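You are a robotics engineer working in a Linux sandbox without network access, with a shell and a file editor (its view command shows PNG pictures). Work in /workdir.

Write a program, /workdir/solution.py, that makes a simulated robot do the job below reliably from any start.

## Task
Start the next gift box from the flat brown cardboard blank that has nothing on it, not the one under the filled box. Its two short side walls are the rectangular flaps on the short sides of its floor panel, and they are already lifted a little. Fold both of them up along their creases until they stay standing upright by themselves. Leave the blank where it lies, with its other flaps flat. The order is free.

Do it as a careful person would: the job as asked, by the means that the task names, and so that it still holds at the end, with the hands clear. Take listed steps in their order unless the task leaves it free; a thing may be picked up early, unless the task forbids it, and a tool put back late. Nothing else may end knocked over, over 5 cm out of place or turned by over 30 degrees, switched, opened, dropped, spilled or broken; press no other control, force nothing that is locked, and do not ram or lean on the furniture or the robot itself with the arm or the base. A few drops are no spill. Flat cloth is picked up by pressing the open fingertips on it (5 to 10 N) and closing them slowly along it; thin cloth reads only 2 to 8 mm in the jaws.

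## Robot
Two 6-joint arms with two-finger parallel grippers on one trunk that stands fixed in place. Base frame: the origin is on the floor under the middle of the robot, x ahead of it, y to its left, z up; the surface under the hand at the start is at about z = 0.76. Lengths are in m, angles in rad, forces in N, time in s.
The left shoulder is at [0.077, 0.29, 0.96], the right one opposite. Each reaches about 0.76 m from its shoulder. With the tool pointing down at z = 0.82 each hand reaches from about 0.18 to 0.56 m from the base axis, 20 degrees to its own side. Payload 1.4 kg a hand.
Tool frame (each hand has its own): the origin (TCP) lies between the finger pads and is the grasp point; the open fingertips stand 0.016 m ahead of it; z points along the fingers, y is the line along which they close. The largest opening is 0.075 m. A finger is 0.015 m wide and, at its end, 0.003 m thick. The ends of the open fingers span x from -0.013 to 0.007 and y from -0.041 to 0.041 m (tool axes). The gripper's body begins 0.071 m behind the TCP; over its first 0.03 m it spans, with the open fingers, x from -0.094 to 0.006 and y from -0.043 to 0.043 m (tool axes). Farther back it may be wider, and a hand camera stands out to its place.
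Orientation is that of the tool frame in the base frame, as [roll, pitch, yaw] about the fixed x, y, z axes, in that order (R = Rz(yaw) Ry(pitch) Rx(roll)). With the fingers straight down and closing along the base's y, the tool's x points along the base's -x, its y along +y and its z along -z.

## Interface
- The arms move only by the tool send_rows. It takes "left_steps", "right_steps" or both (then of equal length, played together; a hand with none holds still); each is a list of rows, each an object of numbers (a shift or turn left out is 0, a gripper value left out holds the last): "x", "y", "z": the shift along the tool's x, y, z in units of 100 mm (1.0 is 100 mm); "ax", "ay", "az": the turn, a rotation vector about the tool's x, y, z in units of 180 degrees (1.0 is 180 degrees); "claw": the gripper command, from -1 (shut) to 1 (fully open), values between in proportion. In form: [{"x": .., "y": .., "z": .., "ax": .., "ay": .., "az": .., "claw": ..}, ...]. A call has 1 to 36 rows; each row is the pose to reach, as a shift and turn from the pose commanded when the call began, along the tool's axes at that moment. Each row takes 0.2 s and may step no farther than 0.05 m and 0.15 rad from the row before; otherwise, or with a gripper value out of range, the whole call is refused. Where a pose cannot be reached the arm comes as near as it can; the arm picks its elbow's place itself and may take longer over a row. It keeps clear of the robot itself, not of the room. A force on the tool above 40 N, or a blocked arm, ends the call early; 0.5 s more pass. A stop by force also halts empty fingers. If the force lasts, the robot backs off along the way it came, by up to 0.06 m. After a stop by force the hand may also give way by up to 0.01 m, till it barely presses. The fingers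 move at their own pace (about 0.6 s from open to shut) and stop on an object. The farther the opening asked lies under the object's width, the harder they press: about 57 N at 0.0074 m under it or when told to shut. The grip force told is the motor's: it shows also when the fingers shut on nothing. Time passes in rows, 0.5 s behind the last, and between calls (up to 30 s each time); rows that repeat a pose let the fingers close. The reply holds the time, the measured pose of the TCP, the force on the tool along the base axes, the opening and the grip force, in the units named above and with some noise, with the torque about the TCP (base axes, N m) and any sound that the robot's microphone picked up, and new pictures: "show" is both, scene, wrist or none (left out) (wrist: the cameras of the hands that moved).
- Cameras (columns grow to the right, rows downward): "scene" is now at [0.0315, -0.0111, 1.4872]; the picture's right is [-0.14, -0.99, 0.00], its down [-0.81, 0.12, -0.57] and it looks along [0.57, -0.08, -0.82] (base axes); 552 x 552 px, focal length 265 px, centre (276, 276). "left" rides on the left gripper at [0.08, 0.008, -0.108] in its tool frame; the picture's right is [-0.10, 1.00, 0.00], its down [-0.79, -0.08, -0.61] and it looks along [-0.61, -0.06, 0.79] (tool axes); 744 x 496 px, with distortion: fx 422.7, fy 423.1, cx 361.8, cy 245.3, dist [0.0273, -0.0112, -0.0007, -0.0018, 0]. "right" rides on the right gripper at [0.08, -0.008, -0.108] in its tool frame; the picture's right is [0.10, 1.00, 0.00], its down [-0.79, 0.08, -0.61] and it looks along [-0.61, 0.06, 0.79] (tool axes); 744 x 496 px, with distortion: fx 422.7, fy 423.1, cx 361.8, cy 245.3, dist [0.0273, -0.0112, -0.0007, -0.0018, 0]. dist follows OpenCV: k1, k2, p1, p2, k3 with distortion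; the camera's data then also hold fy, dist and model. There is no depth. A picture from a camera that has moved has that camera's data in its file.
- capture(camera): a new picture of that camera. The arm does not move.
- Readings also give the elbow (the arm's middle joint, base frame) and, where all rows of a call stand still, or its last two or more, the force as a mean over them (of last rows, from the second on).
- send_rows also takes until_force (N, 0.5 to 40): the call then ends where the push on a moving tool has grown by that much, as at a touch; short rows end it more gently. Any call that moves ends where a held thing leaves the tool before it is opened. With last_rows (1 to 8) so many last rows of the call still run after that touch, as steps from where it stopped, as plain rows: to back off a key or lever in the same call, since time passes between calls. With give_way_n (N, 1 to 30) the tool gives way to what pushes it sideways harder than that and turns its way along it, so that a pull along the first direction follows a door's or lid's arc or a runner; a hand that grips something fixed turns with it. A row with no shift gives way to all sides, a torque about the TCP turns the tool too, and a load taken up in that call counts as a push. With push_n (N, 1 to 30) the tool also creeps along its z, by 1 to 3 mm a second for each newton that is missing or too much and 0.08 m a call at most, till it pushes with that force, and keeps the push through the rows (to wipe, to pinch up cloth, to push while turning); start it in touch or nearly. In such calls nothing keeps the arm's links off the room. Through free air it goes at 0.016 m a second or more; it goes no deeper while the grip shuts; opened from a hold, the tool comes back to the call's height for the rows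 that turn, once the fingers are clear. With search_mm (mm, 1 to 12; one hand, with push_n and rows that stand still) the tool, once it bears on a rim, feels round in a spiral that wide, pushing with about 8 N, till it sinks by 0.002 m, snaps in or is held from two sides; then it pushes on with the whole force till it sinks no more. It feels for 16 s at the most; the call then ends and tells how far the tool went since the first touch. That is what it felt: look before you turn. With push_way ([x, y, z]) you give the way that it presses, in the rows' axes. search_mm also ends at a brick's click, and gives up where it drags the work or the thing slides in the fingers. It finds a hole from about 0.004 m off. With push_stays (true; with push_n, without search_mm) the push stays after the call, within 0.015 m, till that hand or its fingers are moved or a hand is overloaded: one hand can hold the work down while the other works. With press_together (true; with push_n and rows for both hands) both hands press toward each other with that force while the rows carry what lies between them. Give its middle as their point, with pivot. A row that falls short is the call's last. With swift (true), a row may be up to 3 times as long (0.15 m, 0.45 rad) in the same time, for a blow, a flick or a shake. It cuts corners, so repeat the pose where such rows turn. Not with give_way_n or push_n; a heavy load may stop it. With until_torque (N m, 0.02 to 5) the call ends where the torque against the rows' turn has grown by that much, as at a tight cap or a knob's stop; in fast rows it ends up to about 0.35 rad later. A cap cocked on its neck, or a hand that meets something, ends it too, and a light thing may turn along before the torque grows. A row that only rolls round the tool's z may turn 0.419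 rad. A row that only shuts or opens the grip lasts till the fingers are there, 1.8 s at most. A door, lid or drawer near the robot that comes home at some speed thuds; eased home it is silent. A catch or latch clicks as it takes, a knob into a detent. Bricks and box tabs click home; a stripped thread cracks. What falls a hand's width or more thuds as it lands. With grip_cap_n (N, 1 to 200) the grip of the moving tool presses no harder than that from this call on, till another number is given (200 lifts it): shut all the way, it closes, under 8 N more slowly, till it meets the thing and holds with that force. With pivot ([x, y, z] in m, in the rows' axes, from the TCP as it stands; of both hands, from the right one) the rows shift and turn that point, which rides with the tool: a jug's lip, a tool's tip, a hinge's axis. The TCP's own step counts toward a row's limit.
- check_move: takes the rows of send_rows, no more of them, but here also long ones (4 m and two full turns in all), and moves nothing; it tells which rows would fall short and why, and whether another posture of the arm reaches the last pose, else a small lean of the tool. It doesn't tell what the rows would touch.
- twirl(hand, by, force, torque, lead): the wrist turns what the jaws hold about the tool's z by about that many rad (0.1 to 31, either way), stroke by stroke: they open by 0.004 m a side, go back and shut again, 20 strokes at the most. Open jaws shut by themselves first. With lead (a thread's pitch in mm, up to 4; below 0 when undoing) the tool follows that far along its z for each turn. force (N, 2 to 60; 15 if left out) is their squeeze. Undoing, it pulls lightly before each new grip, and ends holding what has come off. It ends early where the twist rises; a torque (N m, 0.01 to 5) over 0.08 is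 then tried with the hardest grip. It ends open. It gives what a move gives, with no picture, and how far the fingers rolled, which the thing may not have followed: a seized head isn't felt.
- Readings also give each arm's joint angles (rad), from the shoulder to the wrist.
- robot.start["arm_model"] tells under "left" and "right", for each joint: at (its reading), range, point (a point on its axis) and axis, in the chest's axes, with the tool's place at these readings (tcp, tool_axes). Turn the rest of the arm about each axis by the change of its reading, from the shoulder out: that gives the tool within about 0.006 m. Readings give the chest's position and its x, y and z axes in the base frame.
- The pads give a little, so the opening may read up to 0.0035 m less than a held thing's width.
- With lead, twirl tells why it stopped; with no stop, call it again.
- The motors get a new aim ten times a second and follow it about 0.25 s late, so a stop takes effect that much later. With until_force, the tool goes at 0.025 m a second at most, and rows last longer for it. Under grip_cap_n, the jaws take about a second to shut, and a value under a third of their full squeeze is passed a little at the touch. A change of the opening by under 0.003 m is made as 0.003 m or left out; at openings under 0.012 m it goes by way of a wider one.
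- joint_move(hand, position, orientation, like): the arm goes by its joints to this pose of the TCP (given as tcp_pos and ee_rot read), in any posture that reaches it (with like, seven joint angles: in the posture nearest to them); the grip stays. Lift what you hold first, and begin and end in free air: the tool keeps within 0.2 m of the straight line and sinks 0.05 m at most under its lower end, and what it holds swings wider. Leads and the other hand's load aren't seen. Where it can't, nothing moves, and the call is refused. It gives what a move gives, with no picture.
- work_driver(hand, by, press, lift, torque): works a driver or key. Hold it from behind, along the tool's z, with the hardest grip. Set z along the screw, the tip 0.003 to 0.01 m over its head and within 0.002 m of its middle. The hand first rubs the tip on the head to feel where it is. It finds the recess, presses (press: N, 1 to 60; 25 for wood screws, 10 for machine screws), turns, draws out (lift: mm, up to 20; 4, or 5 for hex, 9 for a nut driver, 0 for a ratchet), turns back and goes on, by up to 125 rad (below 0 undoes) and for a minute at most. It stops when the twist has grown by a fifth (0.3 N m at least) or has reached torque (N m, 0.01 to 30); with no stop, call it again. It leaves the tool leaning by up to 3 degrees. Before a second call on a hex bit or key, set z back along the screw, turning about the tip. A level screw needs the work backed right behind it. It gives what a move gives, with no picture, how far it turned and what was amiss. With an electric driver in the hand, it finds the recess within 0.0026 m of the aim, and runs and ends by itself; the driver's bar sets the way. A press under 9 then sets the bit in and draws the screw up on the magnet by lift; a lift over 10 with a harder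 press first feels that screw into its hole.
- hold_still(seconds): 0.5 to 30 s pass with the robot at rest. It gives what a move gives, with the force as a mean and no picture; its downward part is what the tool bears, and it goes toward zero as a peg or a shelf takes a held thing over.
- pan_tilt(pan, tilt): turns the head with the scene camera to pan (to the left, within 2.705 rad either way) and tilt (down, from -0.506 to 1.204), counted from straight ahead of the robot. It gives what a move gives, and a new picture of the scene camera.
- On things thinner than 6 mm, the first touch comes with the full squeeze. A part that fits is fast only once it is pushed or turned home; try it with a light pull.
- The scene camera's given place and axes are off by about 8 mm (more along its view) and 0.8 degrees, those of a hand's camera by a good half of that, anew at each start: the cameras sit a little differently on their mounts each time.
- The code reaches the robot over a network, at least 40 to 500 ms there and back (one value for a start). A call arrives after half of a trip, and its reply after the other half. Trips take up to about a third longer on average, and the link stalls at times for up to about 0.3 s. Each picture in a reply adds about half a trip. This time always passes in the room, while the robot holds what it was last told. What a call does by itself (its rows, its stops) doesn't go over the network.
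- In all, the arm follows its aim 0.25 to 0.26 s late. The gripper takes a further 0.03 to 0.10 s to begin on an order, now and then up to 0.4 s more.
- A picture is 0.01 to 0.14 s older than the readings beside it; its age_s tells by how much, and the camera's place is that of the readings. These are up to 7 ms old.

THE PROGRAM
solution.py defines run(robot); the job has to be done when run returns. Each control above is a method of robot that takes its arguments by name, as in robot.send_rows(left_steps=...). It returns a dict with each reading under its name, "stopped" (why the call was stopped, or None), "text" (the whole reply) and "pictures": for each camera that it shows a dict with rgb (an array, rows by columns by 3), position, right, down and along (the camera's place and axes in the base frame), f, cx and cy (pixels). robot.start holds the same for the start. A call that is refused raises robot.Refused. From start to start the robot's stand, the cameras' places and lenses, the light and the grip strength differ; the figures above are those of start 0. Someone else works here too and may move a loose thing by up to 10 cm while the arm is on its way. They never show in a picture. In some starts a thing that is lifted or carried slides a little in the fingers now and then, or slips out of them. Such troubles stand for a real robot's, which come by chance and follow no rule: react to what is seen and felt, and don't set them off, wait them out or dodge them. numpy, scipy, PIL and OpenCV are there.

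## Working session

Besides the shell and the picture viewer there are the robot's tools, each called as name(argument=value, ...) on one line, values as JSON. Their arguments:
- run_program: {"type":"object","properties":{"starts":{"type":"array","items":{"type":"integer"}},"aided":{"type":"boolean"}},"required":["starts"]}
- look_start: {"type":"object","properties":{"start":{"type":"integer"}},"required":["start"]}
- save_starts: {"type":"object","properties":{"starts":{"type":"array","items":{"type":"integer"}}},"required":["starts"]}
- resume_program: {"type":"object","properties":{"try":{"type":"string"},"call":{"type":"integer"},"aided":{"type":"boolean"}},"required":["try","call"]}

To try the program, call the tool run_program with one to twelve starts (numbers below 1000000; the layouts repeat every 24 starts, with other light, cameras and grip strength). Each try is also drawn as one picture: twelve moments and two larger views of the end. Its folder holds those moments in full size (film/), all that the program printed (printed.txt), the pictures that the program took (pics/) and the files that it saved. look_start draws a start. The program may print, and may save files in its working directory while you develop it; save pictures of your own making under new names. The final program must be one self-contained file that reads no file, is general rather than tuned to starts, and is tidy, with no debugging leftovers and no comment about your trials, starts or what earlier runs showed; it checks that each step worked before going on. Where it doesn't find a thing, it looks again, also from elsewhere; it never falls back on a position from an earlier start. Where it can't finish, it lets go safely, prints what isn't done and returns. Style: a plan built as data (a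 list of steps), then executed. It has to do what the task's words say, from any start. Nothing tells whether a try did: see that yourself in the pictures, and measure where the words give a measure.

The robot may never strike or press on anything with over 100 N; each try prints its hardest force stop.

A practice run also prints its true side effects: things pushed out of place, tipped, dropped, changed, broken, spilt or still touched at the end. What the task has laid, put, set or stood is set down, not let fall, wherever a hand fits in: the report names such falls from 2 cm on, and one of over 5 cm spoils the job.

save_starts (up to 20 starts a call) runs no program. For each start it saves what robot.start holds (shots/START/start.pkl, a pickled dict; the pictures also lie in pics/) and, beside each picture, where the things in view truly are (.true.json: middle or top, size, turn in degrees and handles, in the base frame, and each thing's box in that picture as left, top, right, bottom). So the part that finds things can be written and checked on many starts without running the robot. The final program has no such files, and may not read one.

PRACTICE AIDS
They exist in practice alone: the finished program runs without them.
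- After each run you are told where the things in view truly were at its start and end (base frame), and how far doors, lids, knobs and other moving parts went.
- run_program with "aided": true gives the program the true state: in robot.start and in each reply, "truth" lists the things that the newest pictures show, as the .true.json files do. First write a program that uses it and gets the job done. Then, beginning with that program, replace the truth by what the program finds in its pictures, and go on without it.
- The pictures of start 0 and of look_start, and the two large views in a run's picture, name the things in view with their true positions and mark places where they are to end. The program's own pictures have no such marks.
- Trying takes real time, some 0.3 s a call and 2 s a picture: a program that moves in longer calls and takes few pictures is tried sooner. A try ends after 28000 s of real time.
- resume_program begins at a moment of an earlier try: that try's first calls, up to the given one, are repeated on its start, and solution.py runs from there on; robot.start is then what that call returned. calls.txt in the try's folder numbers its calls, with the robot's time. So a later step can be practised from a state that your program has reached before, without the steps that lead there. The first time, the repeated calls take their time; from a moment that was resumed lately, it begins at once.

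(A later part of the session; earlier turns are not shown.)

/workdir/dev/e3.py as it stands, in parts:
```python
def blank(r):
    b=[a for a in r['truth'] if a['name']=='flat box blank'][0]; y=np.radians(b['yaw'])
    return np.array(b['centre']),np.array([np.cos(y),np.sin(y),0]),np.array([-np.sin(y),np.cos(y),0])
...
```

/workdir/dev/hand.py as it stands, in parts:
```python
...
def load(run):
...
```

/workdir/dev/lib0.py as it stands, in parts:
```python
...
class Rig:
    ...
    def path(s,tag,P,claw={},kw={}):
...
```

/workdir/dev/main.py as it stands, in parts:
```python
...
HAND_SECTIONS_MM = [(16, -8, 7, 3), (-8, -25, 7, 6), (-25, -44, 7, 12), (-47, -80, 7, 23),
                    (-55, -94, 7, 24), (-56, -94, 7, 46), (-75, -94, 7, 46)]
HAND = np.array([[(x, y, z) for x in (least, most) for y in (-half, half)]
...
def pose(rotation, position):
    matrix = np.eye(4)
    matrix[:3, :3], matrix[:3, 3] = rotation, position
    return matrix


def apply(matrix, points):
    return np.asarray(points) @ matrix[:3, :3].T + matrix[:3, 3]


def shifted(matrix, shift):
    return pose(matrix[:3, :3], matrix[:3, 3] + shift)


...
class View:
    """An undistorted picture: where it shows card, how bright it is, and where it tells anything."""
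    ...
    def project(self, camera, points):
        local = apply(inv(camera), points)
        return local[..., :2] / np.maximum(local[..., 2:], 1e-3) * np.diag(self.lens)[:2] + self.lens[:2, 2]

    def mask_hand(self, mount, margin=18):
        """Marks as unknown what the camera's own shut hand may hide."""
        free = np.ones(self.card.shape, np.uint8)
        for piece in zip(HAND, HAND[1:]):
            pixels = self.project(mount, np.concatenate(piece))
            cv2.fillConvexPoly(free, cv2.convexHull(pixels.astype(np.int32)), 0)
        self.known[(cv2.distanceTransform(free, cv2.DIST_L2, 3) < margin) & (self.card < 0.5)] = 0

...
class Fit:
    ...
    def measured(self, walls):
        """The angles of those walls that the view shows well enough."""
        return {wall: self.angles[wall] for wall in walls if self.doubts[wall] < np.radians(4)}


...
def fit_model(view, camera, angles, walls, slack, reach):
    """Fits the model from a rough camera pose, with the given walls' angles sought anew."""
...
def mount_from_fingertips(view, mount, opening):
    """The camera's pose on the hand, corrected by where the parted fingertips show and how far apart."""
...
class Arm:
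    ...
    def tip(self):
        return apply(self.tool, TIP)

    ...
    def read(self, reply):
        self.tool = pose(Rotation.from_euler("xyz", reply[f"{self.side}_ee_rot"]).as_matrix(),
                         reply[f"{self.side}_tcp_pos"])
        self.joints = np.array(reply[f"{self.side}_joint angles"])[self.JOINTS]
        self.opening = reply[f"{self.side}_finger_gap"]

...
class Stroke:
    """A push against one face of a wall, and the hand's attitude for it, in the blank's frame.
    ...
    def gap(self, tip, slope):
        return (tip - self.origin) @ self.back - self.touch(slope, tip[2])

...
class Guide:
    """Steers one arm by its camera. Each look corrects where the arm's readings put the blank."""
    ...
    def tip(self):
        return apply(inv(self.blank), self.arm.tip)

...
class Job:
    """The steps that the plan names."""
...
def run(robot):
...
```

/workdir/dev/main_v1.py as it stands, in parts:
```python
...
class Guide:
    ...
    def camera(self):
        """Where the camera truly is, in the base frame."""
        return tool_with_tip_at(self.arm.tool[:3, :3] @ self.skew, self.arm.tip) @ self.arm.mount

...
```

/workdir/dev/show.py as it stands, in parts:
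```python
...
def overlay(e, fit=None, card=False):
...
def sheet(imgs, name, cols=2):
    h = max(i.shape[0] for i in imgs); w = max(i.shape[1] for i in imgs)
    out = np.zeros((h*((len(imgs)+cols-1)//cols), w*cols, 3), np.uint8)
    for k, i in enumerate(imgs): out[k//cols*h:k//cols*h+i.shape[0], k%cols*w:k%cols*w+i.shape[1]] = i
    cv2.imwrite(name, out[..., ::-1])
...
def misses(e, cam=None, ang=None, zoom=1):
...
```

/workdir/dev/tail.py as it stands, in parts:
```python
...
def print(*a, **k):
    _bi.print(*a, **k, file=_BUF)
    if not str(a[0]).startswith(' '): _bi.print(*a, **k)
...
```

View /workdir/dev/v.png

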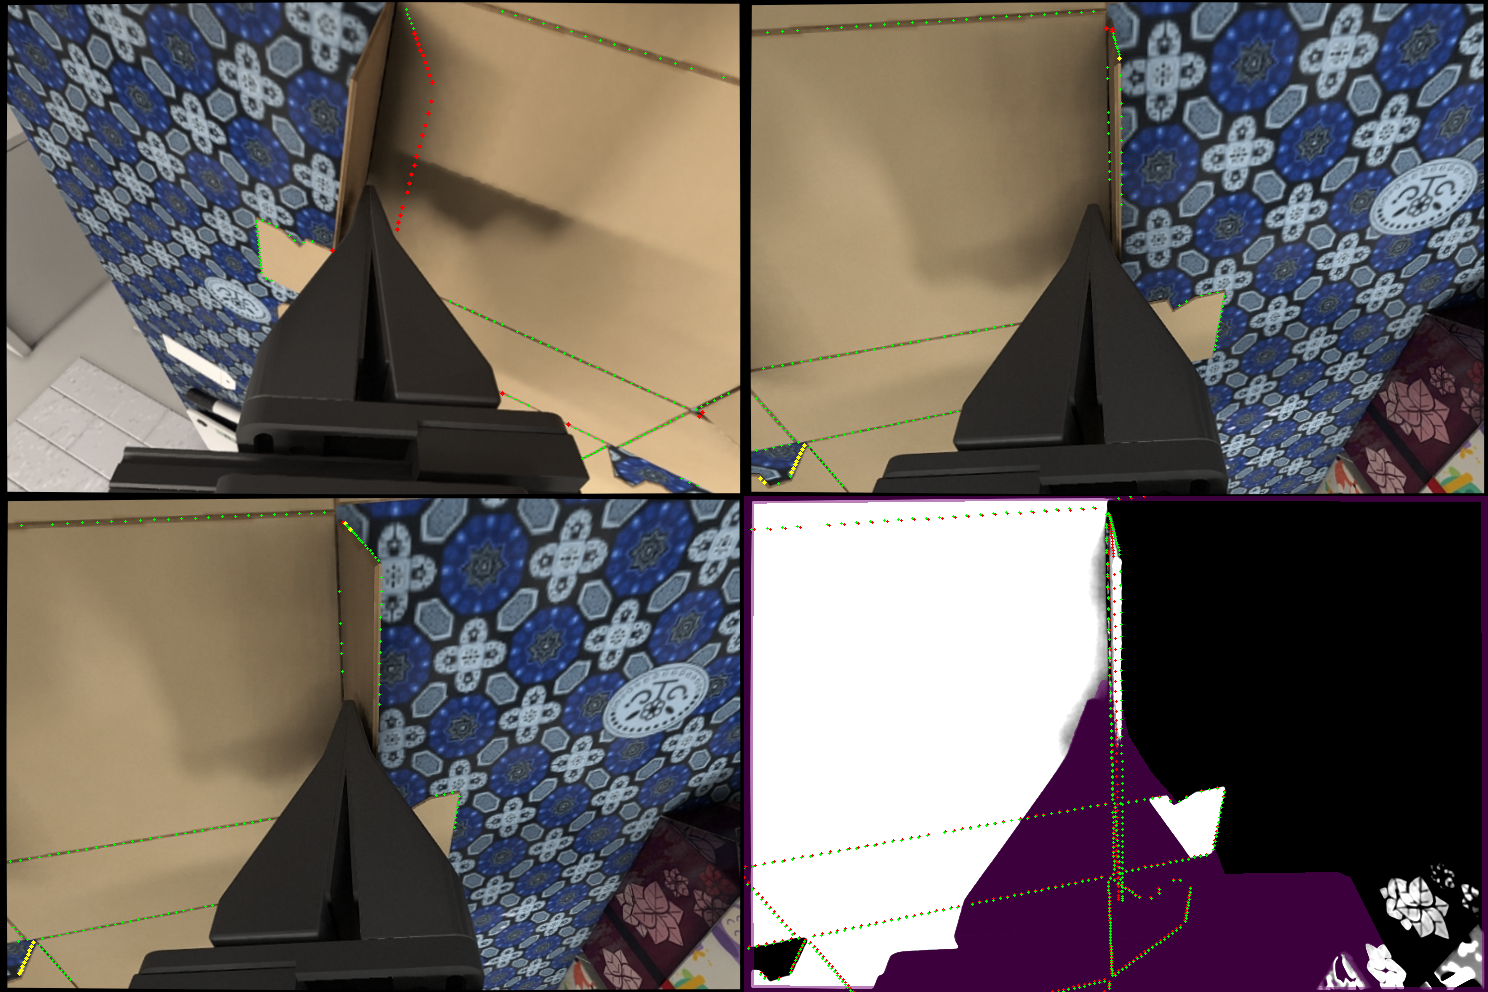

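```bash
cd /workdir; cp dev/main.py dev/main_v7.py; cat > dev/force2.py <<'E'

# ---- the stored pose of the blank goes wrong once per wall, at a moment chosen by the layout
_seen = set(); _mode = []
def _once(key):
    new = key not in _seen; _seen.add(key); return new
_su = Job.stand_up
def _stand(j, wall):
    if not _mode: _mode.append(int(j.blank[0, 3] > 0.45) + int(j.blank[0, 3] > 0.485))
    if _mode[0] == 2 and _once(wall):
        j.blank = shifted(j.blank, [-0.07, -0.06, 0] if wall == 'right' else [0.03, -0.09, 0]); print('OFFSET before survey')
    return _su(j, wall)
Job.stand_up = _stand
_fo = Guide.fold
def _fold(g, wall):
    if _mode[0] == 1 and _once(wall):
        g.blank = shifted(g.blank, [-0.04, 0.03, 0] if wall == 'right' else [0.07, -0.02, 0]); print('OFFSET before hover')
    return _fo(g, wall)
Guide.fold = _fold
_lk2 = Guide.look
def _look2(g, wall, reach):
    r = _lk2(g, wall, reach)
    if _mode[0] == 0 and 0.09 < g.tip[2] < 0.13 and _once(wall):
        g.blank = shifted(g.blank, [-0.035, 0.035, 0] if wall == 'right' else [0.02, 0.05, 0]); print('OFFSET before descent')
    return r
Guide.look = _look2
E
cat dev/main.py dev/tail.py dev/force2.py > solution.py; python -c "import solution"
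```

```text
(no output)
```

run_program(starts=[27,13,12], aided=true)

```text
start 27: the program ran to its end; ended at 157 s after 88 calls; force stops 0; side effects: none; picture: runs/020_start27/film.png
truly, at the start (base frame, m): lower blank left wall middle [0.42, 0.06, 0.776], turned to 30.0 degrees (shut 90.0, open 0.0); lower blank right wall middle [0.584, -0.103, 0.776], turned to 30.0 degrees (shut 90.0, open 0.0); lower blank left back tab middle [0.487, 0.135, 0.761], turned to 0.0 degrees (shut 90.0, open 0.0); lower blank front wall middle [0.432, -0.092, 0.761], turned to 0.0 degrees (shut 90.0, open 0.0); lower blank right front tab middle [0.512, -0.176, 0.761], turned to -0.0 degrees (shut 90.0, open 0.0); lower blank left front tab middle [0.347, -0.011, 0.761], turned to 0.0 degrees (shut 90.0, open 0.0); gift with a red bow middle [0.391, 0.401, 0.859], turned -44.0 degrees; lower blank left lid wing middle [0.559, 0.191, 0.761], turned to 0.0 degrees (shut 90.0, open 0.0); maroon gift middle [0.39, 0.403, 0.792], turned -45.0 degrees; flat box blank middle [0.502, -0.021, 0.761], turned -45.0 degrees; lower blank back wall middle [0.572, 0.049, 0.761], turned to 0.0 degrees (shut 90.0, open 0.0); lower blank lid middle [0.642, 0.119, 0.761], turned to -0.0 degrees (shut 90.0, open 0.0); lower blank tuck flap middle [0.699, 0.175, 0.761], turned to -0.0 degrees (shut 90.0, open 0.0); lower blank right back tab middle [0.658, -0.036, 0.761], turned to 0.0 degrees (shut 90.0, open 0.0); lower blank right lid wing middle [0.714, 0.036, 0.761], turned to 0.0 degrees (shut 90.0, open 0.0); gift with a pink bow middle [0.529, 0.536, 0.859], turned -46.0 degrees
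truly, at the end (base frame, m): lower blank left wall middle [0.438, 0.044, 0.791], turned to 89.8 degrees (shut 90.0, open 0.0); lower blank right wall middle [0.564, -0.084, 0.791], turned to 89.2 degrees (shut 90.0, open 0.0); gift with a red bow middle [0.391, 0.401, 0.859], turned -44.0 degrees; maroon gift middle [0.39, 0.403, 0.792], turned -45.0 degrees; lower blank right front tab middle [0.51, -0.175, 0.761], turned to 0.0 degrees (shut 90.0, open 0.0); lower blank front wall middle [0.43, -0.09, 0.761], turned to 0.0 degrees (shut 90.0, open 0.0); lower blank left back tab middle [0.487, 0.137, 0.761], turned to 0.0 degrees (shut 90.0, open 0.0); gift with a pink bow middle [0.529, 0.536, 0.859], turned -46.0 degrees; lower blank left lid wing middle [0.56, 0.192, 0.761], turned to 0.0 degrees (shut 90.0, open 0.0); lower blank left front tab middle [0.346, -0.008, 0.761], turned to 0.0 degrees (shut 90.0, open 0.0); flat box blank middle [0.501, -0.02, 0.761], turned -45.0 degrees; tape dispenser middle [0.424, 0.657, 0.805], turned -53.0 degrees
truly, parts that move: lower blank left wall turns from 90 (shut) to 0 (open) degrees: 30 at the start, 29.8 to 89.8 on the way, 89.8 at the end; lower blank right wall turns from 90 (shut) to 0 (open) degrees: 30 at the start, 30 to 89.2 on the way, 89.2 at the end; lower blank left back tab turns from 90 (shut) to 0 (open) degrees: 0 at the start, 0 to 0 on the way, 0 at the end; lower blank front wall turns from 90 (shut) to 0 (open) degrees: 0 at the start, 0 to 0 on the way, 0 at the end; lower blank right front tab turns from 90 (shut) to 0 (open) degrees: -0 at the start, -0 to -0 on the way, 0 at the end; lower blank left front tab turns from 90 (shut) to 0 (open) degrees: 0 at the start, 0 to 0 on the way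, 0 at the end; lower blank left lid wing turns from 90 (shut) to 0 (open) degrees: 0 at the start, 0 to 0 on the way, 0 at the end; lower blank back wall turns from 90 (shut) to 0 (open) degrees: 0 at the start, 0 to 0 on the way, 0 at the end
OFFSET before survey
Setback: the right hand's camera doesn't show the blank where it was
OFFSET before survey
Setback: the left hand's camera doesn't show the blank where it was
Both side walls stand upright.

start 13: the program ran to its end; ended at 152 s after 99 calls; force stops 0; side effects: none; picture: runs/020_start13/film.png
truly, at the start (base frame, m): lower blank left wall middle [0.35, 0.131, 0.776], turned to 30.0 degrees (shut 90.0, open 0.0); lower blank right wall middle [0.513, -0.032, 0.776], turned to 30.0 degrees (shut 90.0, open 0.0); lower blank left back tab middle [0.417, 0.206, 0.761], turned to 0.0 degrees (shut 90.0, open 0.0); lower blank left front tab middle [0.276, 0.06, 0.761], turned to 0.0 degrees (shut 90.0, open 0.0); lower blank front wall middle [0.361, -0.021, 0.761], turned to 0.0 degrees (shut 90.0, open 0.0); lower blank left lid wing middle [0.488, 0.262, 0.761], turned to 0.0 degrees (shut 90.0, open 0.0); flat box blank middle [0.431, 0.049, 0.761], turned -45.0 degrees; lower blank right front tab middle [0.442, -0.106, 0.761], turned to -0.0 degrees (shut 90.0, open 0.0); lower blank back wall middle [0.502, 0.12, 0.761], turned to 0.0 degrees (shut 90.0, open 0.0); lower blank lid middle [0.571, 0.19, 0.761], turned to -0.0 degrees (shut 90.0, open 0.0); gift with a red bow middle [0.32, 0.472, 0.859], turned -44.0 degrees; maroon gift middle [0.32, 0.474, 0.792], turned -45.0 degrees; lower blank right back tab middle [0.588, 0.035, 0.761], turned to 0.0 degrees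 (shut 90.0, open 0.0); lower blank tuck flap middle [0.628, 0.246, 0.761], turned to -0.0 degrees (shut 90.0, open 0.0); lower blank right lid wing middle [0.643, 0.107, 0.761], turned to 0.0 degrees (shut 90.0, open 0.0)
truly, at the end (base frame, m): lower blank left wall middle [0.363, 0.128, 0.791], turned to 89.6 degrees (shut 90.0, open 0.0); lower blank right wall middle [0.485, -0.003, 0.791], turned to 90.5 degrees (shut 90.0, open 0.0); gift with a red bow middle [0.32, 0.472, 0.859], turned -45.0 degrees; maroon gift middle [0.32, 0.474, 0.792], turned -46.0 degrees; lower blank left back tab middle [0.415, 0.219, 0.761], turned to 0.0 degrees (shut 90.0, open 0.0); lower blank left lid wing middle [0.489, 0.272, 0.761], turned to 0.0 degrees (shut 90.0, open 0.0); lower blank left front tab middle [0.269, 0.079, 0.761], turned to 0.0 degrees (shut 90.0, open 0.0); lower blank right front tab middle [0.429, -0.093, 0.761], turned to 0.0 degrees (shut 90.0, open 0.0); lower blank back wall middle [0.497, 0.13, 0.761], turned to 0.0 degrees (shut 90.0, open 0.0); flat box blank middle [0.424, 0.062, 0.761], turned -47.0 degrees; gift with a pink bow middle [0.458, 0.607, 0.859], turned -46.0 degrees; lower blank lid middle [0.569, 0.197, 0.761], turned to -0.0 degrees (shut 90.0, open 0.0); lower blank front wall middle [0.351, -0.005, 0.761], turned to 0.0 degrees (shut 90.0, open 0.0); lower blank tuck flap middle [0.628, 0.251, 0.761], turned to 0.0 degrees (shut 90.0, open 0.0)
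truly, parts that move: lower blank left wall turns from 90 (shut) to 0 (open) degrees: 30 at the start, 29.8 to 89.6 on the way, 89.6 at the end; lower blank right wall turns from 90 (shut) to 0 (open) degrees: 30 at the start, 15.8 to 90.5 on the way, 90.5 at the end; lower blank left back tab turns from 90 (shut) to 0 (open) degrees: 0 at the start, 0 to 0 on the way, 0 at the end; lower blank left front tab turns from 90 (shut) to 0 (open) degrees: 0 at the start, 0 to 0 on the way, 0 at the end; lower blank front wall turns from 90 (shut) to 0 (open) degrees: 0 at the start, 0 to 0 on the way, 0 at the end; lower blank left lid wing turns from 90 (shut) to 0 (open) degrees: 0 at the start, 0 to 0 on the way, 0 at the end; lower blank right front tab turns from 90 (shut) to 0 (open) degrees: -0 at the start, -0 to -0 on the way, 0 at the end; lower blank back wall turns from 90 (shut) to 0 (open) degrees: 0 at the start, 0 to 0 on the way, 0 at the end
OFFSET before descent
Setback: the right wall is not where it was
OFFSET before descent
Both side walls stand upright.

start 12: the program ran to its end; ended at 135 s after 76 calls; force stops 0; side effects: none; picture: runs/020_start12/film.png
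truly, at the start (base frame, m): lower blank left wall middle [0.385, 0.096, 0.776], turned to 30.0 degrees (shut 90.0, open 0.0); lower blank right wall middle [0.548, -0.067, 0.776], turned to 30.0 degrees (shut 90.0, open 0.0); lower blank front wall middle [0.396, -0.056, 0.761], turned to 0.0 degrees (shut 90.0, open 0.0); lower blank right front tab middle [0.477, -0.141, 0.761], turned to -0.0 degrees (shut 90.0, open 0.0); lower blank left front tab middle [0.311, 0.025, 0.761], turned to 0.0 degrees (shut 90.0, open 0.0); flat box blank middle [0.467, 0.014, 0.761], turned -45.0 degrees; lower blank left back tab middle [0.452, 0.17, 0.761], turned to 0.0 degrees (shut 90.0, open 0.0); lower blank back wall middle [0.537, 0.085, 0.761], turned to 0.0 degrees (shut 90.0, open 0.0); lower blank left lid wing middle [0.524, 0.226, 0.761], turned to 0.0 degrees (shut 90.0, open 0.0); gift with a red bow middle [0.356, 0.436, 0.859], turned -44.0 degrees; lower blank right back tab middle [0.623, -0.001, 0.761], turned to 0.0 degrees (shut 90.0, open 0.0); maroon gift middle [0.355, 0.438, 0.792], turned -45.0 degrees; lower blank lid middle [0.607, 0.154, 0.761], turned to -0.0 degrees (shut 90.0, open 0.0); lower blank right lid wing middle [0.679, 0.071, 0.761], turned to 0.0 degrees (shut 90.0, open 0.0); lower blank tuck flap middle [0.663, 0.211, 0.761], turned to -0.0 degrees (shut 90.0, open 0.0)
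truly, at the end (base frame, m): lower blank left wall middle [0.406, 0.077, 0.791], turned to 92.7 degrees (shut 90.0, open 0.0); lower blank right wall middle [0.532, -0.049, 0.791], turned to 89.7 degrees (shut 90.0, open 0.0); gift with a red bow middle [0.356, 0.436, 0.859], turned -44.0 degrees; maroon gift middle [0.355, 0.438, 0.792], turned -45.0 degrees; lower blank left back tab middle [0.454, 0.17, 0.761], turned to 0.0 degrees (shut 90.0, open 0.0); lower blank left lid wing middle [0.526, 0.226, 0.761], turned to 0.0 degrees (shut 90.0, open 0.0); lower blank right front tab middle [0.479, -0.141, 0.761], turned to 0.0 degrees (shut 90.0, open 0.0); gift with a pink bow middle [0.494, 0.571, 0.859], turned -46.0 degrees; lower blank front wall middle [0.398, -0.056, 0.761], turned to 0.0 degrees (shut 90.0, open 0.0); lower blank left front tab middle [0.313, 0.025, 0.761], turned to 0.0 degrees (shut 90.0, open 0.0); lower blank back wall middle [0.539, 0.084, 0.761], turned to 0.0 degrees (shut 90.0, open 0.0); flat box blank middle [0.468, 0.014, 0.761], turned -45.0 degrees; lower blank lid middle [0.608, 0.154, 0.761], turned to -0.0 degrees (shut 90.0, open 0.0)
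truly, parts that move: lower blank left wall turns from 90 (shut) to 0 (open) degrees: 30 at the start, 29.9 to 92.7 on the way, 92.7 at the end; lower blank right wall turns from 90 (shut) to 0 (open) degrees: 30 at the start, 30 to 89.7 on the way, 89.7 at the end; lower blank front wall turns from 90 (shut) to 0 (open) degrees: 0 at the start, 0 to 0 on the way, 0 at the end; lower blank right front tab turns from 90 (shut) to 0 (open) degrees: -0 at the start, -0 to -0 on the way, 0 at the end; lower blank left front tab turns from 90 (shut) to 0 (open) degrees: 0 at the start, 0 to 0 on the way, 0 at the end; lower blank left back tab turns from 90 (shut) to 0 (open) degrees: 0 at the start, 0 to 0 on the way, 0 at the end; lower blank back wall turns from 90 (shut) to 0 (open) degrees: 0 at the start, 0 to 0 on the way, 0 at the end; lower blank left lid wing turns from 90 (shut) to 0 (open) degrees: 0 at the start, 0 to 0 on the way, 0 at the end
OFFSET before hover
OFFSET before hover
Setback: the left hand's camera doesn't show the blank where it was
Both side walls stand upright.
```

```bash
cd /workdir; python dev/contact.py 020_start12 | tail -13 | cut -c1-100; grep -A5 OFFSET runs/020_start13/full.txt | cut -c1-220; tail -12 runs/020_start12/go.txt
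```

```text
   stroke left left out=True along=-0.02 lean=25 tilt=0
   Setback: the left hand's camera doesn't show the blank where it was
   stroke left left out=True along=-0.02 lean=25 tilt=0
      ang= 29.9 d= 88.0 z= 49.0 overlap=-18.7 gap= -4.2 lagz= -3.9 slide= 0.0 elb=142
      ang= 29.9 d= 77.3 z= 12.7 overlap= 17.6 gap= 27.6 lagz= -2.5 slide= 0.0 elb=142
      ang= 29.9 d= 53.5 z= 15.4 overlap= 14.9 gap=  2.8 lagz= -2.0 slide= 0.0 elb=136
      ang= 34.3 d= 50.2 z= 19.5 overlap= 14.7 gap=  1.7 lagz=  1.1 slide= 1.0 elb=134
      ang= 40.9 d= 46.2 z= 24.5 overlap= 15.2 gap=  2.3 lagz=  2.9 slide= 3.2 elb=133
      ang= 49.2 d= 39.6 z= 30.1 overlap= 15.8 gap=  1.9 lagz=  3.9 slide= 3.6 elb=131
      ang= 61.7 d= 27.2 z= 37.2 overlap= 16.2 gap=  0.6 lagz=  1.7 slide= 3.6 elb=128
      ang= 74.1 d= 15.3 z= 42.6 overlap= 15.8 gap=  0.1 lagz= -1.9 slide= 3.6 elb=126
      ang= 84.3 d= 11.7 z= 44.3 overlap= 16.1 gap=  4.4 lagz= -1.7 slide= 3.6 elb=124
      ang= 92.6 d=  5.5 z= 44.3 overlap= 16.3 gap=  4.9 lagz= -2.0 slide= 3.6 elb=122
OFFSET before descent
  #3 t=24 r hits=298 0.88 ang=[31.  29.2] sd=[0.7 1.6] d=45mm/0.1 TRUE L=30.0 R=30.0 [0.431, 0.049] -45.0 tip=[135.5 -56.8  46.6] lag=[-3.3 -1.  -6.8] elb=87 skew=4.2
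  #4 t=27 r hits=210 0.92 ang=[31.5 17.5] sd=[1.5 0.5] d=7mm/0.2 TRUE L=30.0 R=15.8 [0.431, 0.049] -45.0 tip=[154.6 -39.7   8.4] lag=[-0.5 -2.  -2.8] elb=78 skew=4.1
Setback: the right wall is not where it was
  #5 t=37 l+r hits=572 1.00 ang=[30.4 15.6] sd=[2.4 5.4] d=3mm/0.2 TRUE L=30.0 R=15.8 [0.431, 0.049] -45.0
  #6 t=41 r hits=487 1.00 ang=[31.7 16. ] sd=[1.5 1.6] d=9mm/4.5 TRUE L=30.0 R=15.8 [0.431, 0.049] -45.0 tip=[  39.1 -128.1  171.6] lag=[-0.   0.  -2.6] elb=78 skew=4.5
--
OFFSET before descent
  #27 t=107 l hits=316 1.00 ang=[30.2 89.7] sd=[ 0.7 11.5] d=57mm/0.3 TRUE L=29.8 R=90.5 [0.417, 0.072] -50.0 tip=[-207.1   27.1   43.9] lag=[5.8 0.1 0.3] elb=147 skew=5.1
  #28 t=112 l hits=230 1.00 ang=[30.1 87.5] sd=[0.9 4.9] d=6mm/0.4 TRUE L=29.8 R=90.5 [0.417, 0.072] -50.0 tip=[-154.8  -10.9   15.8] lag=[-0.5  0.1 -2.2] elb=151 skew=5.2
  #29 t=114 l hits=257 0.99 ang=[30.  88.9] sd=[ 0.6 10.4] d=2mm/0.1 TRUE L=29.8 R=90.5 [0.417, 0.072] -50.0 tip=[-163.8  -22.6    8.3] lag=[2.2 0.2 1.4] elb=154 skew=5.2
  #30 t=116 l hits=261 0.97 ang=[30.1 89.3] sd=[0.6 6.2] d=1mm/0.1 TRUE L=29.8 R=90.5 [0.417, 0.072] -50.0 tip=[-164.4  -23.3   11.5] lag=[4.7 1.2 2.4] elb=154 skew=5.2
  #31 t=118 l hits=223 1.00 ang=[29.7 88.8] sd=[1.2 3. ] d=3mm/0.2 TRUE L=29.8 R=90.5 [0.417, 0.072] -50.0 tip=[-142.9  -14.9   18.8] lag=[ 2.1 -0.4 -1.2] elb=149 skew=5.2
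13 go to=[104.7 -39.3  33.9] got=[102.5 -37.5  41.7]
19 go to=[-177.3  -20.    42.7] got=[-177.1  -19.6   46.2]
20 go to=[-163.4  -20.    12.7] got=[-165.9  -20.    11.3]
21 go to=[-142.1  -20.    16.1] got=[-142.6  -20.6   15.4]
22 go to=[-135.7  -20.    22.8] got=[-138.5  -20.6   19.8]
23 go to=[-132.4  -20.    26.5] got=[-134.   -19.8   24.5]
24 go to=[-127.7  -20.    31.1] got=[-129.5  -19.6   30.2]
25 go to=[-120.2  -20.    36.4] got=[-118.8  -20.    38.4]
26 go to=[-105.3  -20.    37.5] got=[-105.1  -19.8   41.1]
27 go to=[-96.4 -20.   42.6] got=[-97.1 -18.8  42.6]
28 go to=[-94.9 -20.   44.3] got=[-95.1 -20.   44.4]
29 go to=[-106.5  -19.7   44.3] got=[-108.3  -22.6   39. ]
```

View /workdir/runs/020_start13/film.png

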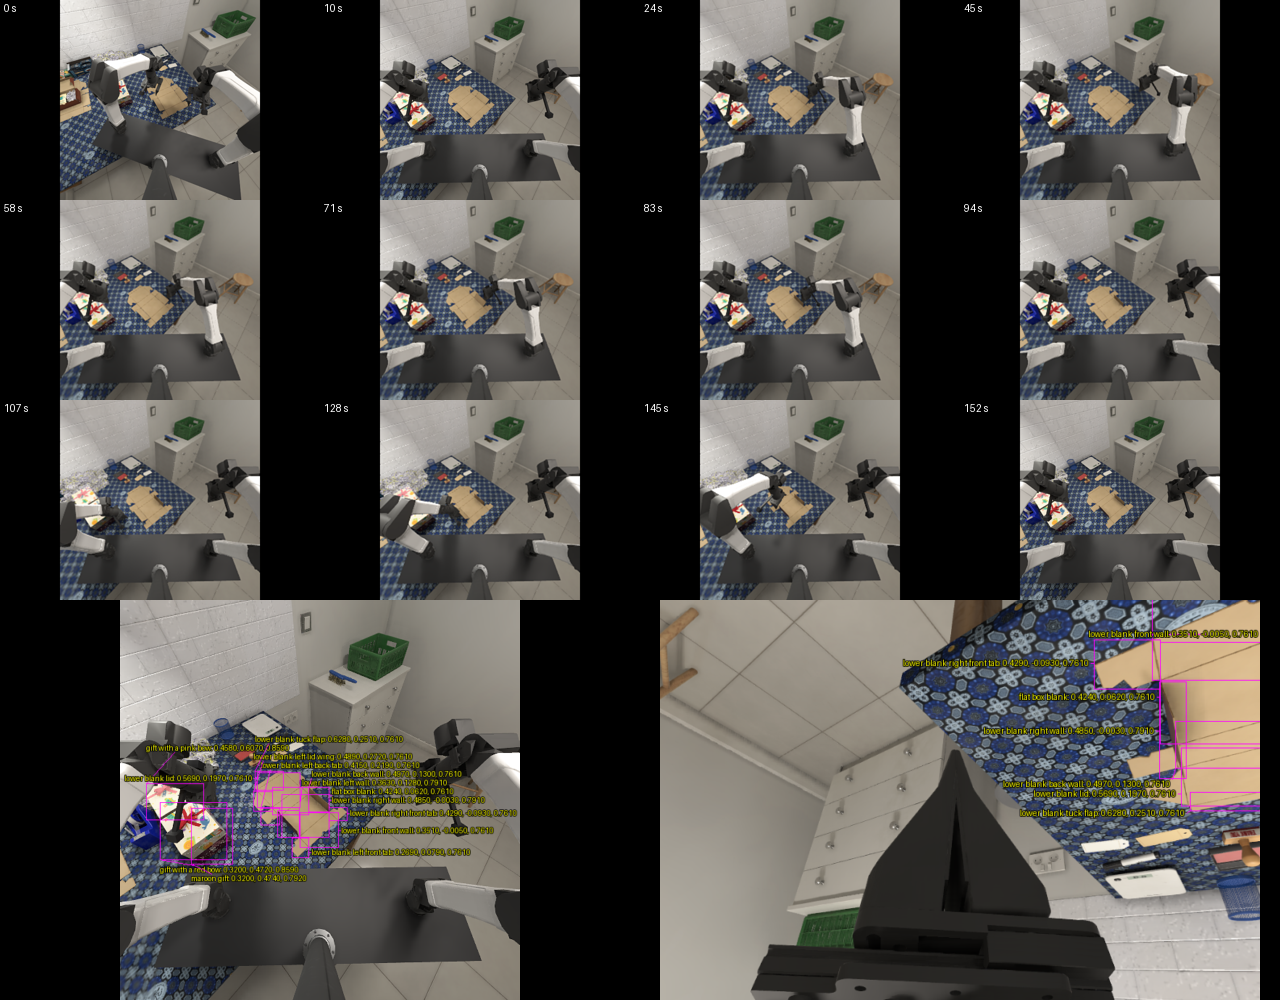

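```bash
cd /workdir; grep "#2[5-9] " runs/020_start12/full.txt | cut -c1-220; python - <<'E'
import sys,pickle; sys.path.insert(0,'/workdir/dev')
import show as S
L=pickle.load(open('/workdir/runs/020_start12/log.pkl','rb'))
S.sheet([S.misses(L[k]) for k in (26,27,28)]+[S.overlay(L[27],card=True)],'/workdir/dev/v.png')
E
```

```text
  #25 t=111 l hits=222 0.93 ang=[61.3 92. ] sd=[0.7 1.9] d=3mm/0.1 TRUE L=61.7 R=89.7 [0.468, 0.014] -45.0 tip=[-116.2  -18.9   37.2] lag=[ 1.4 -0.1  1.7] elb=128 skew=2.7
  #26 t=114 l hits=230 0.90 ang=[74.  91.9] sd=[0.7 1.3] d=2mm/0.2 TRUE L=74.1 R=89.7 [0.468, 0.014] -45.0 tip=[-104.3  -20.8   42.6] lag=[ 0.5  0.6 -1.9] elb=126 skew=2.6
  #27 t=116 l hits=234 0.83 ang=[81.  89.2] sd=[1.1 1.1] d=6mm/0.5 TRUE L=84.3 R=89.7 [0.468, 0.014] -45.0 tip=[-100.7  -20.6   44.3] lag=[-0.4 -0.4 -1.7] elb=124 skew=2.4
  #28 t=119 l hits=228 0.84 ang=[88.8 89.5] sd=[1.2 1. ] d=1mm/0.1 TRUE L=92.6 R=89.7 [0.468, 0.014] -45.0 tip=[-94.5 -19.7  44.3] lag=[-0.8 -0.1 -2. ] elb=122 skew=2.4
  #29 t=128 l hits=527 0.98 ang=[92.1 89.8] sd=[ 0.4 11.4] d=13mm/3.1 TRUE L=92.7 R=89.7 [0.468, 0.014] -45.0 tip=[-138.    -3.   167.3] lag=[ 1.4 -0.9 -1. ] elb=73 skew=2.4
```

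View /workdir/dev/v.png

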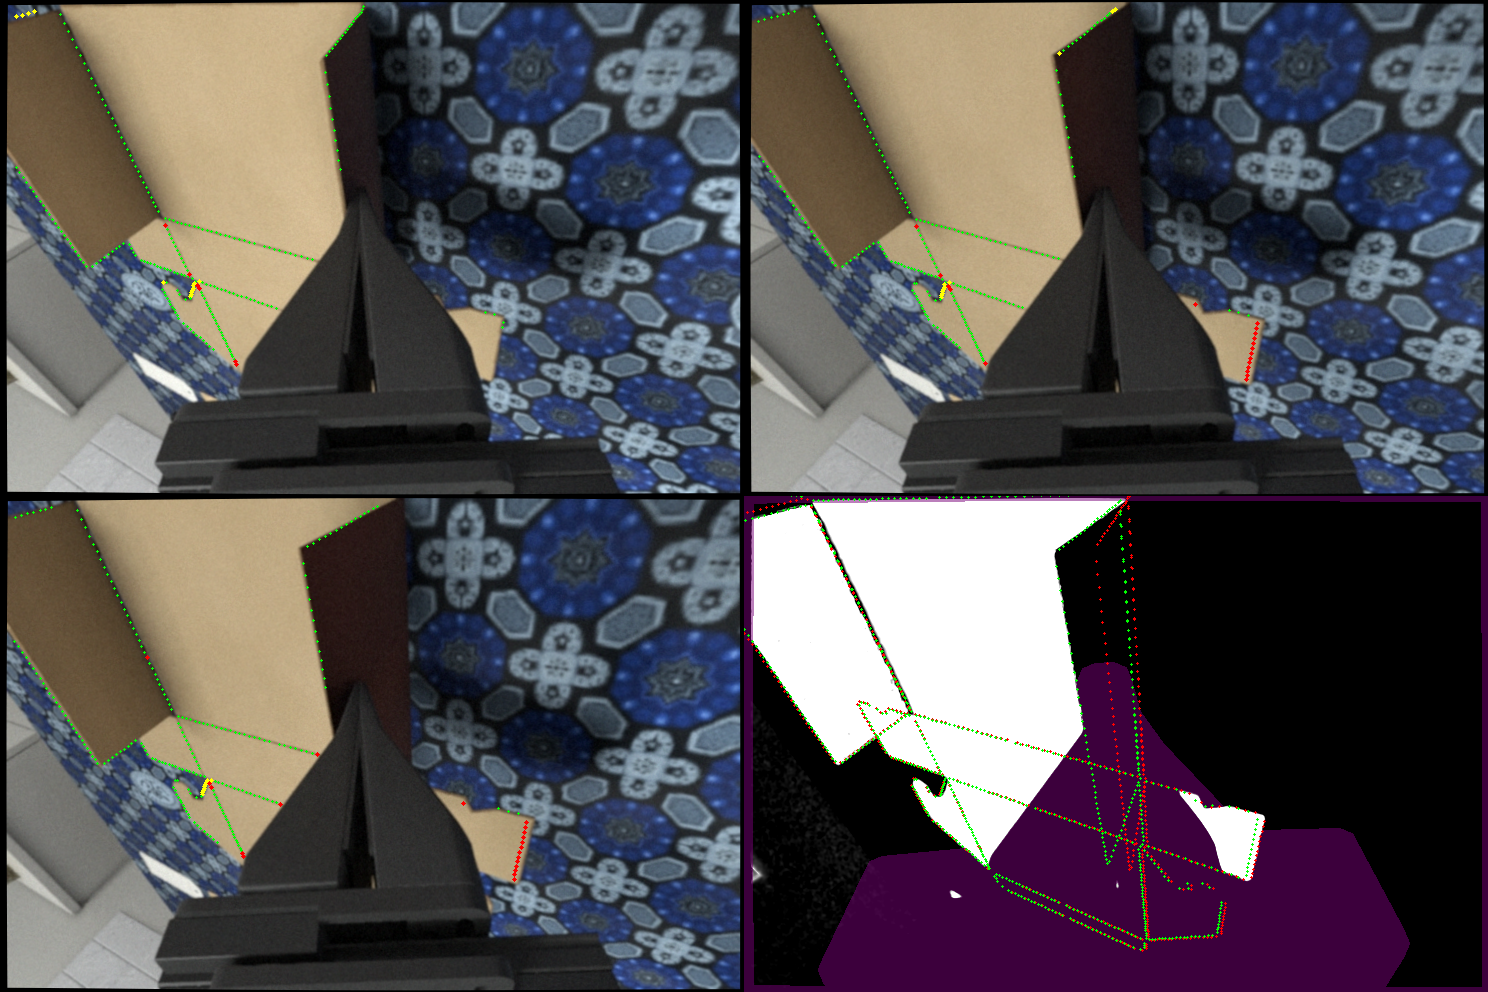

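```bash
cd /workdir; cat > dev/sil.py <<'E'
import sys,pickle; sys.path.insert(0,'/workdir/dev')
import numpy as np, cv2, main as M, show as S
imgs=[]
for s,side in ((22,'left'),(0,'left'),(9,'right'),(22,'right'),(3,'left'),(0,'right')):
    O=[o for o in pickle.load(open(f'/workdir/runs/016_start{s}/slot.pkl','rb')) if o['side']==side]
    m=M.mount_from_fingertips(M.View(O[1]['pic']),O[1]['mount'],O[1]['gap'])
    v=M.View(O[0]['pic']); img=cv2.undistort(np.array(O[0]['pic']['rgb'],np.uint8),v.lens,np.array(O[0]['pic']['dist'],float))
    img=(255*(img/255)**0.7).astype(np.uint8)
    for sec in M.HAND: cv2.polylines(img,[cv2.convexHull(v.project(m,sec).astype(np.int32))],True,(255,0,0),1)
    v.card[:]=0; v.mask_hand(m); c=cv2.findContours((v.known>0).astype(np.uint8),cv2.RETR_LIST,cv2.CHAIN_APPROX_NONE)[0]; cv2.drawContours(img,c,-1,(0,255,0),1)
    imgs.append(img[150:])
S.sheet(imgs,'/workdir/dev/v.png')
E
python dev/sil.py
```

```text
(no output)
```

View /workdir/dev/v.png

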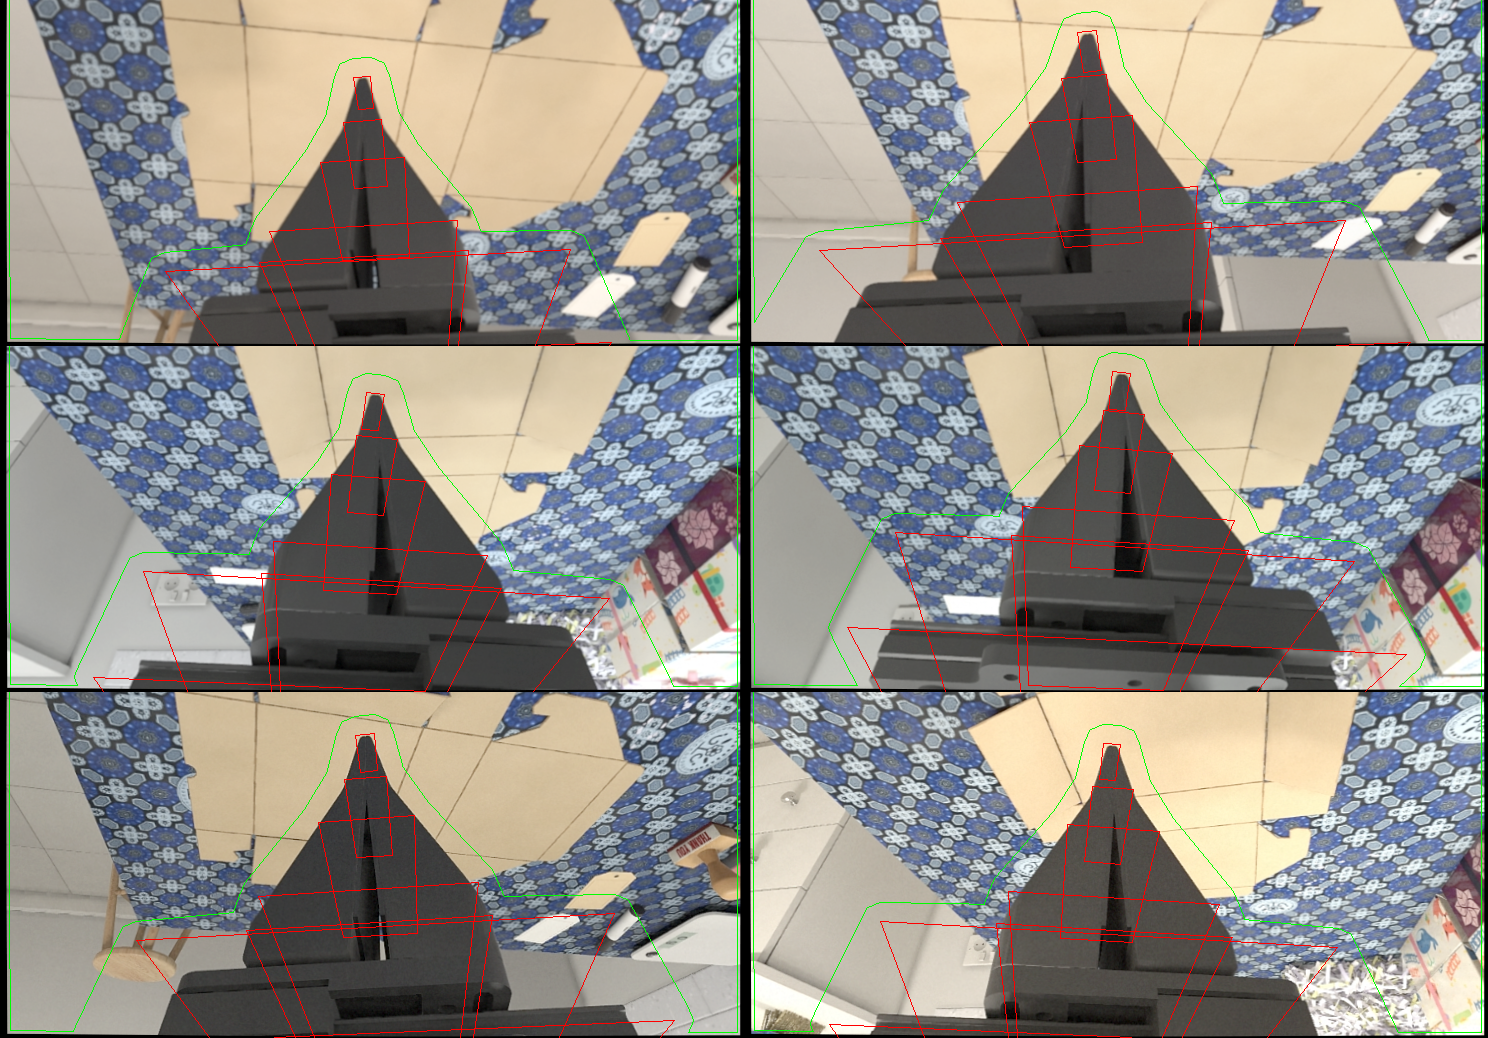

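```bash
cd /workdir; python - <<'E'
s=open('dev/main.py').read()
def rep(a,b,n=1):
    global s
    assert s.count(a)==n,(s.count(a),a)
    s=s.replace(a,b)
rep("(-55, -94, 7, 24), (-56, -94, 7, 46), (-75, -94, 7, 46)]","(-61, -94, 7, 25), (-62, -94, 7, 36), (-72, -94, 7, 44), (-85, -94, 7, 44)]")
rep("margin=18","margin=10")
open('dev/main.py','w').write(s)
E
python dev/sil.py
cat > dev/chain.py <<'E'
# chained replay of the hand-camera looks, with the mask made anew; prints angle and contact errors
import sys,pickle,glob,re,importlib; sys.path.insert(0,'/workdir/dev')
import numpy as np, cv2
from numpy.linalg import inv
from multiprocessing import Pool
cv2.setNumThreads(1)
M=importlib.import_module(sys.argv[1]); NEAR=np.array(eval(sys.argv[2]))
O=pickle.load(open('/workdir/runs/016_start3/slot.pkl','rb')); NOM={o['side']:o['mount'] for o in O}
def one(run):
    L=pickle.load(open(run+'/log.pkl','rb')); out=[]; D=np.eye(4); s=None; ang=None; mounts={}; order=['right','left']
    for line in open(run+'/full.txt'):
        m=re.search(r'mount \[([^\]]*)\]',line)
        if m and order: side=order.pop(0); mounts[side]=M.shifted(NOM[side],np.array(m[1].split(),float)/1e3)
        m=re.search(r'stroke (\w+) (\w+) out=(\w+) along=(\S+) lean=(\S+) tilt=(\S+)',line)
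        if m: side=m[1]; s=M.Stroke(m[2],m[3]=='True',float(m[4]),*np.radians([float(m[5]),abs(float(m[6]))]))
        m=re.search(r'#(\d+) .*tip=\[([^\]]*)\]',line)
        if not m: continue
        k=int(m[1]); e=L[k]; w=e['walls'][0]; tip0=np.array(m[2].split(),float)/1e3
        if e['share']<0.78 or np.linalg.norm(e['guess'][:3,3]-e['camera'][:3,3])>0.035: D=np.eye(4); continue
        mount=mounts[side]; tc=M.apply(inv(e['camera']),tip0)
        mount=M.pose(mount[:3,:3],M.TIP-mount[:3,:3]@tc)
        v=M.View(e['pic']); v.mask_hand(mount); near=e['reach']==20
        a0=dict(e['a0']); 
        if near and ang is not None: a0[w]=ang
        f=M.fit_model(v,D@e['guess'] if near else e['guess'],a0,[w],NEAR if near else M.Guide.SLACK,e['reach'])
        D=f.camera@inv(e['camera']) if f.sound else np.eye(4); ang=f.angles[w] if f.sound and f.measured([w]) else a0[w]
        tip=M.apply(f.camera,tc); t=e['true'][w]; gap=np.nan
        if near and s and s.from_outside and t>36 and tip[2]<0.055 and s.gap(tip,np.radians(t))<0.01: gap=s.gap(tip,np.radians(t))*1e3
        out.append((run[14:],k,near,s.from_outside if s else True,w,t,np.degrees(f.angles[w])-t,np.degrees(f.doubts[w]),f.sound,f.hits,f.share,gap))
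    return out
runs=sorted(sum((glob.glob(f'/workdir/runs/{p}*') for p in sys.argv[3:]),[]))
with Pool() as p: R=sum(p.map(one,runs,1),[])
for near in (False,True):
  for lo,hi in ((0,35),(35,80),(80,95),(95,120)):
    S=[r for r in R if r[2]==near and lo<=r[5]<hi]
    if not S: continue
    m=[r for r in S if r[8] and r[7]<4]; e=np.array([r[6] for r in m] or [0]); g=np.array([r[11] for r in m if r[11]==r[11]] or [0])
    print('near' if near else 'far ',lo,hi,'n',len(S),'unsound',sum(not r[8] for r in S),'unmeas',sum(r[8] and r[7]>=4 for r in S),f'err {e.mean():.2f}±{e.std():.2f} max {np.abs(e).max():.1f} gap {g.mean():.2f}±{g.std():.2f} max {np.abs(g).max():.1f} min share {min(r[10] for r in S):.2f} hits {min(r[9] for r in S)}')
if '-v' in sys.argv:
  for r in R:
    if not r[8] or (r[7]<4 and abs(r[6])>2.5) or abs(r[11])>2.5: print('  ',r[0],r[1],r[3],r[4],f'true {r[5]} err {r[6]:.1f} sd {r[7]:.1f} hits {r[9]} share {r[10]:.2f} gap {r[11]:.1f}')
E
echo old; python dev/chain.py main_v7 "[.02,.02,.015,.07,.07,.07]" 017 019 020; echo mask;  python dev/chain.py main "[.02,.02,.015,.07,.07,.07]" 017 019 020 -v; echo tight; python dev/chain.py main "[.005,.005,.004,.01,.01,.015]" 017 019 020 -v
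```

```text
old
far  0 35 n 42 unsound 0 unmeas 0 err 0.46±0.35 max 1.5 gap 0.00±0.00 max 0.0 min share 0.94 hits 309
far  80 95 n 20 unsound 0 unmeas 0 err -0.45±0.15 max 0.8 gap 0.00±0.00 max 0.0 min share 0.93 hits 423
far  95 120 n 19 unsound 0 unmeas 2 err -0.94±0.31 max 1.6 gap 0.00±0.00 max 0.0 min share 0.88 hits 269
near 0 35 n 80 unsound 0 unmeas 0 err 0.47±0.60 max 1.7 gap 0.00±0.00 max 0.0 min share 0.86 hits 169
near 35 80 n 96 unsound 0 unmeas 3 err 0.00±0.82 max 3.0 gap 0.92±1.12 max 4.9 min share 0.83 hits 185
near 80 95 n 60 unsound 0 unmeas 0 err -0.47±0.67 max 3.8 gap 0.71±0.91 max 4.9 min share 0.79 hits 132
near 95 120 n 39 unsound 0 unmeas 0 err -0.79±0.48 max 2.4 gap 1.01±0.43 max 1.9 min share 0.85 hits 132
mask
far  0 35 n 42 unsound 0 unmeas 0 err 0.47±0.35 max 1.6 gap 0.00±0.00 max 0.0 min share 0.95 hits 315
far  80 95 n 20 unsound 0 unmeas 0 err -0.45±0.16 max 0.8 gap 0.00±0.00 max 0.0 min share 0.94 hits 442
far  95 120 n 19 unsound 0 unmeas 1 err -0.82±0.60 max 1.6 gap 0.00±0.00 max 0.0 min share 0.89 hits 298
near 0 35 n 80 unsound 0 unmeas 0 err 0.48±0.59 max 1.7 gap 0.00±0.00 max 0.0 min share 0.88 hits 179
near 35 80 n 96 unsound 0 unmeas 3 err 0.06±0.92 max 4.6 gap 0.89±1.12 max 4.7 min share 0.84 hits 196
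near 80 95 n 60 unsound 0 unmeas 0 err -0.30±0.32 max 1.1 gap 0.41±0.34 max 1.1 min share 0.79 hits 138
near 95 120 n 39 unsound 0 unmeas 0 err -0.71±0.30 max 1.4 gap 0.84±0.18 max 1.2 min share 0.86 hits 142
   017_start0 23 True left true 43.7 err -1.7 sd 2.3 hits 198 share 0.89 gap 3.5
   017_start0 24 True left true 54.7 err -1.8 sd 2.1 hits 200 share 0.97 gap 3.1
   017_start22 7 True right true 40.0 err 4.6 sd 1.5 hits 203 share 0.84 gap -4.7
   017_start22 23 True left true 51.9 err -0.6 sd 0.8 hits 291 share 0.92 gap 2.8
   019_start24 30 True left true 56.3 err -1.4 sd 1.0 hits 272 share 0.93 gap 2.6
   019_start25 39 True left true 39.5 err -1.4 sd 1.5 hits 238 share 0.88 gap 2.9
   019_start25 40 True left true 49.9 err -1.6 sd 1.2 hits 234 share 0.91 gap 3.2
   019_start25 41 True left true 62.8 err -2.8 sd 11.5 hits 206 share 0.88 gap 4.9
   019_start26 32 True left true 50.5 err -1.1 sd 1.0 hits 275 share 0.93 gap 2.7
tight
far  0 35 n 42 unsound 0 unmeas 0 err 0.47±0.35 max 1.6 gap 0.00±0.00 max 0.0 min share 0.95 hits 315
far  80 95 n 20 unsound 0 unmeas 0 err -0.45±0.16 max 0.8 gap 0.00±0.00 max 0.0 min share 0.94 hits 442
far  95 120 n 19 unsound 0 unmeas 1 err -0.82±0.60 max 1.6 gap 0.00±0.00 max 0.0 min share 0.89 hits 298
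near 0 35 n 80 unsound 0 unmeas 0 err 0.48±0.58 max 1.4 gap 0.00±0.00 max 0.0 min share 0.87 hits 179
near 35 80 n 96 unsound 0 unmeas 5 err 0.11±0.68 max 1.8 gap 0.84±0.84 max 2.8 min share 0.89 hits 192
near 80 95 n 60 unsound 1 unmeas 0 err -0.29±0.32 max 1.1 gap 0.41±0.34 max 1.1 min share 0.78 hits 138
near 95 120 n 39 unsound 0 unmeas 0 err -0.70±0.28 max 1.3 gap 0.84±0.18 max 1.1 min share 0.86 hits 142
   017_start22 23 True left true 51.9 err -0.7 sd 0.8 hits 289 share 0.91 gap 2.8
   019_start24 30 True left true 56.3 err -1.5 sd 1.0 hits 272 share 0.93 gap 2.7
   019_start25 57 False left true 93.2 err -0.6 sd 0.6 hits 138 share 0.78 gap nan
```

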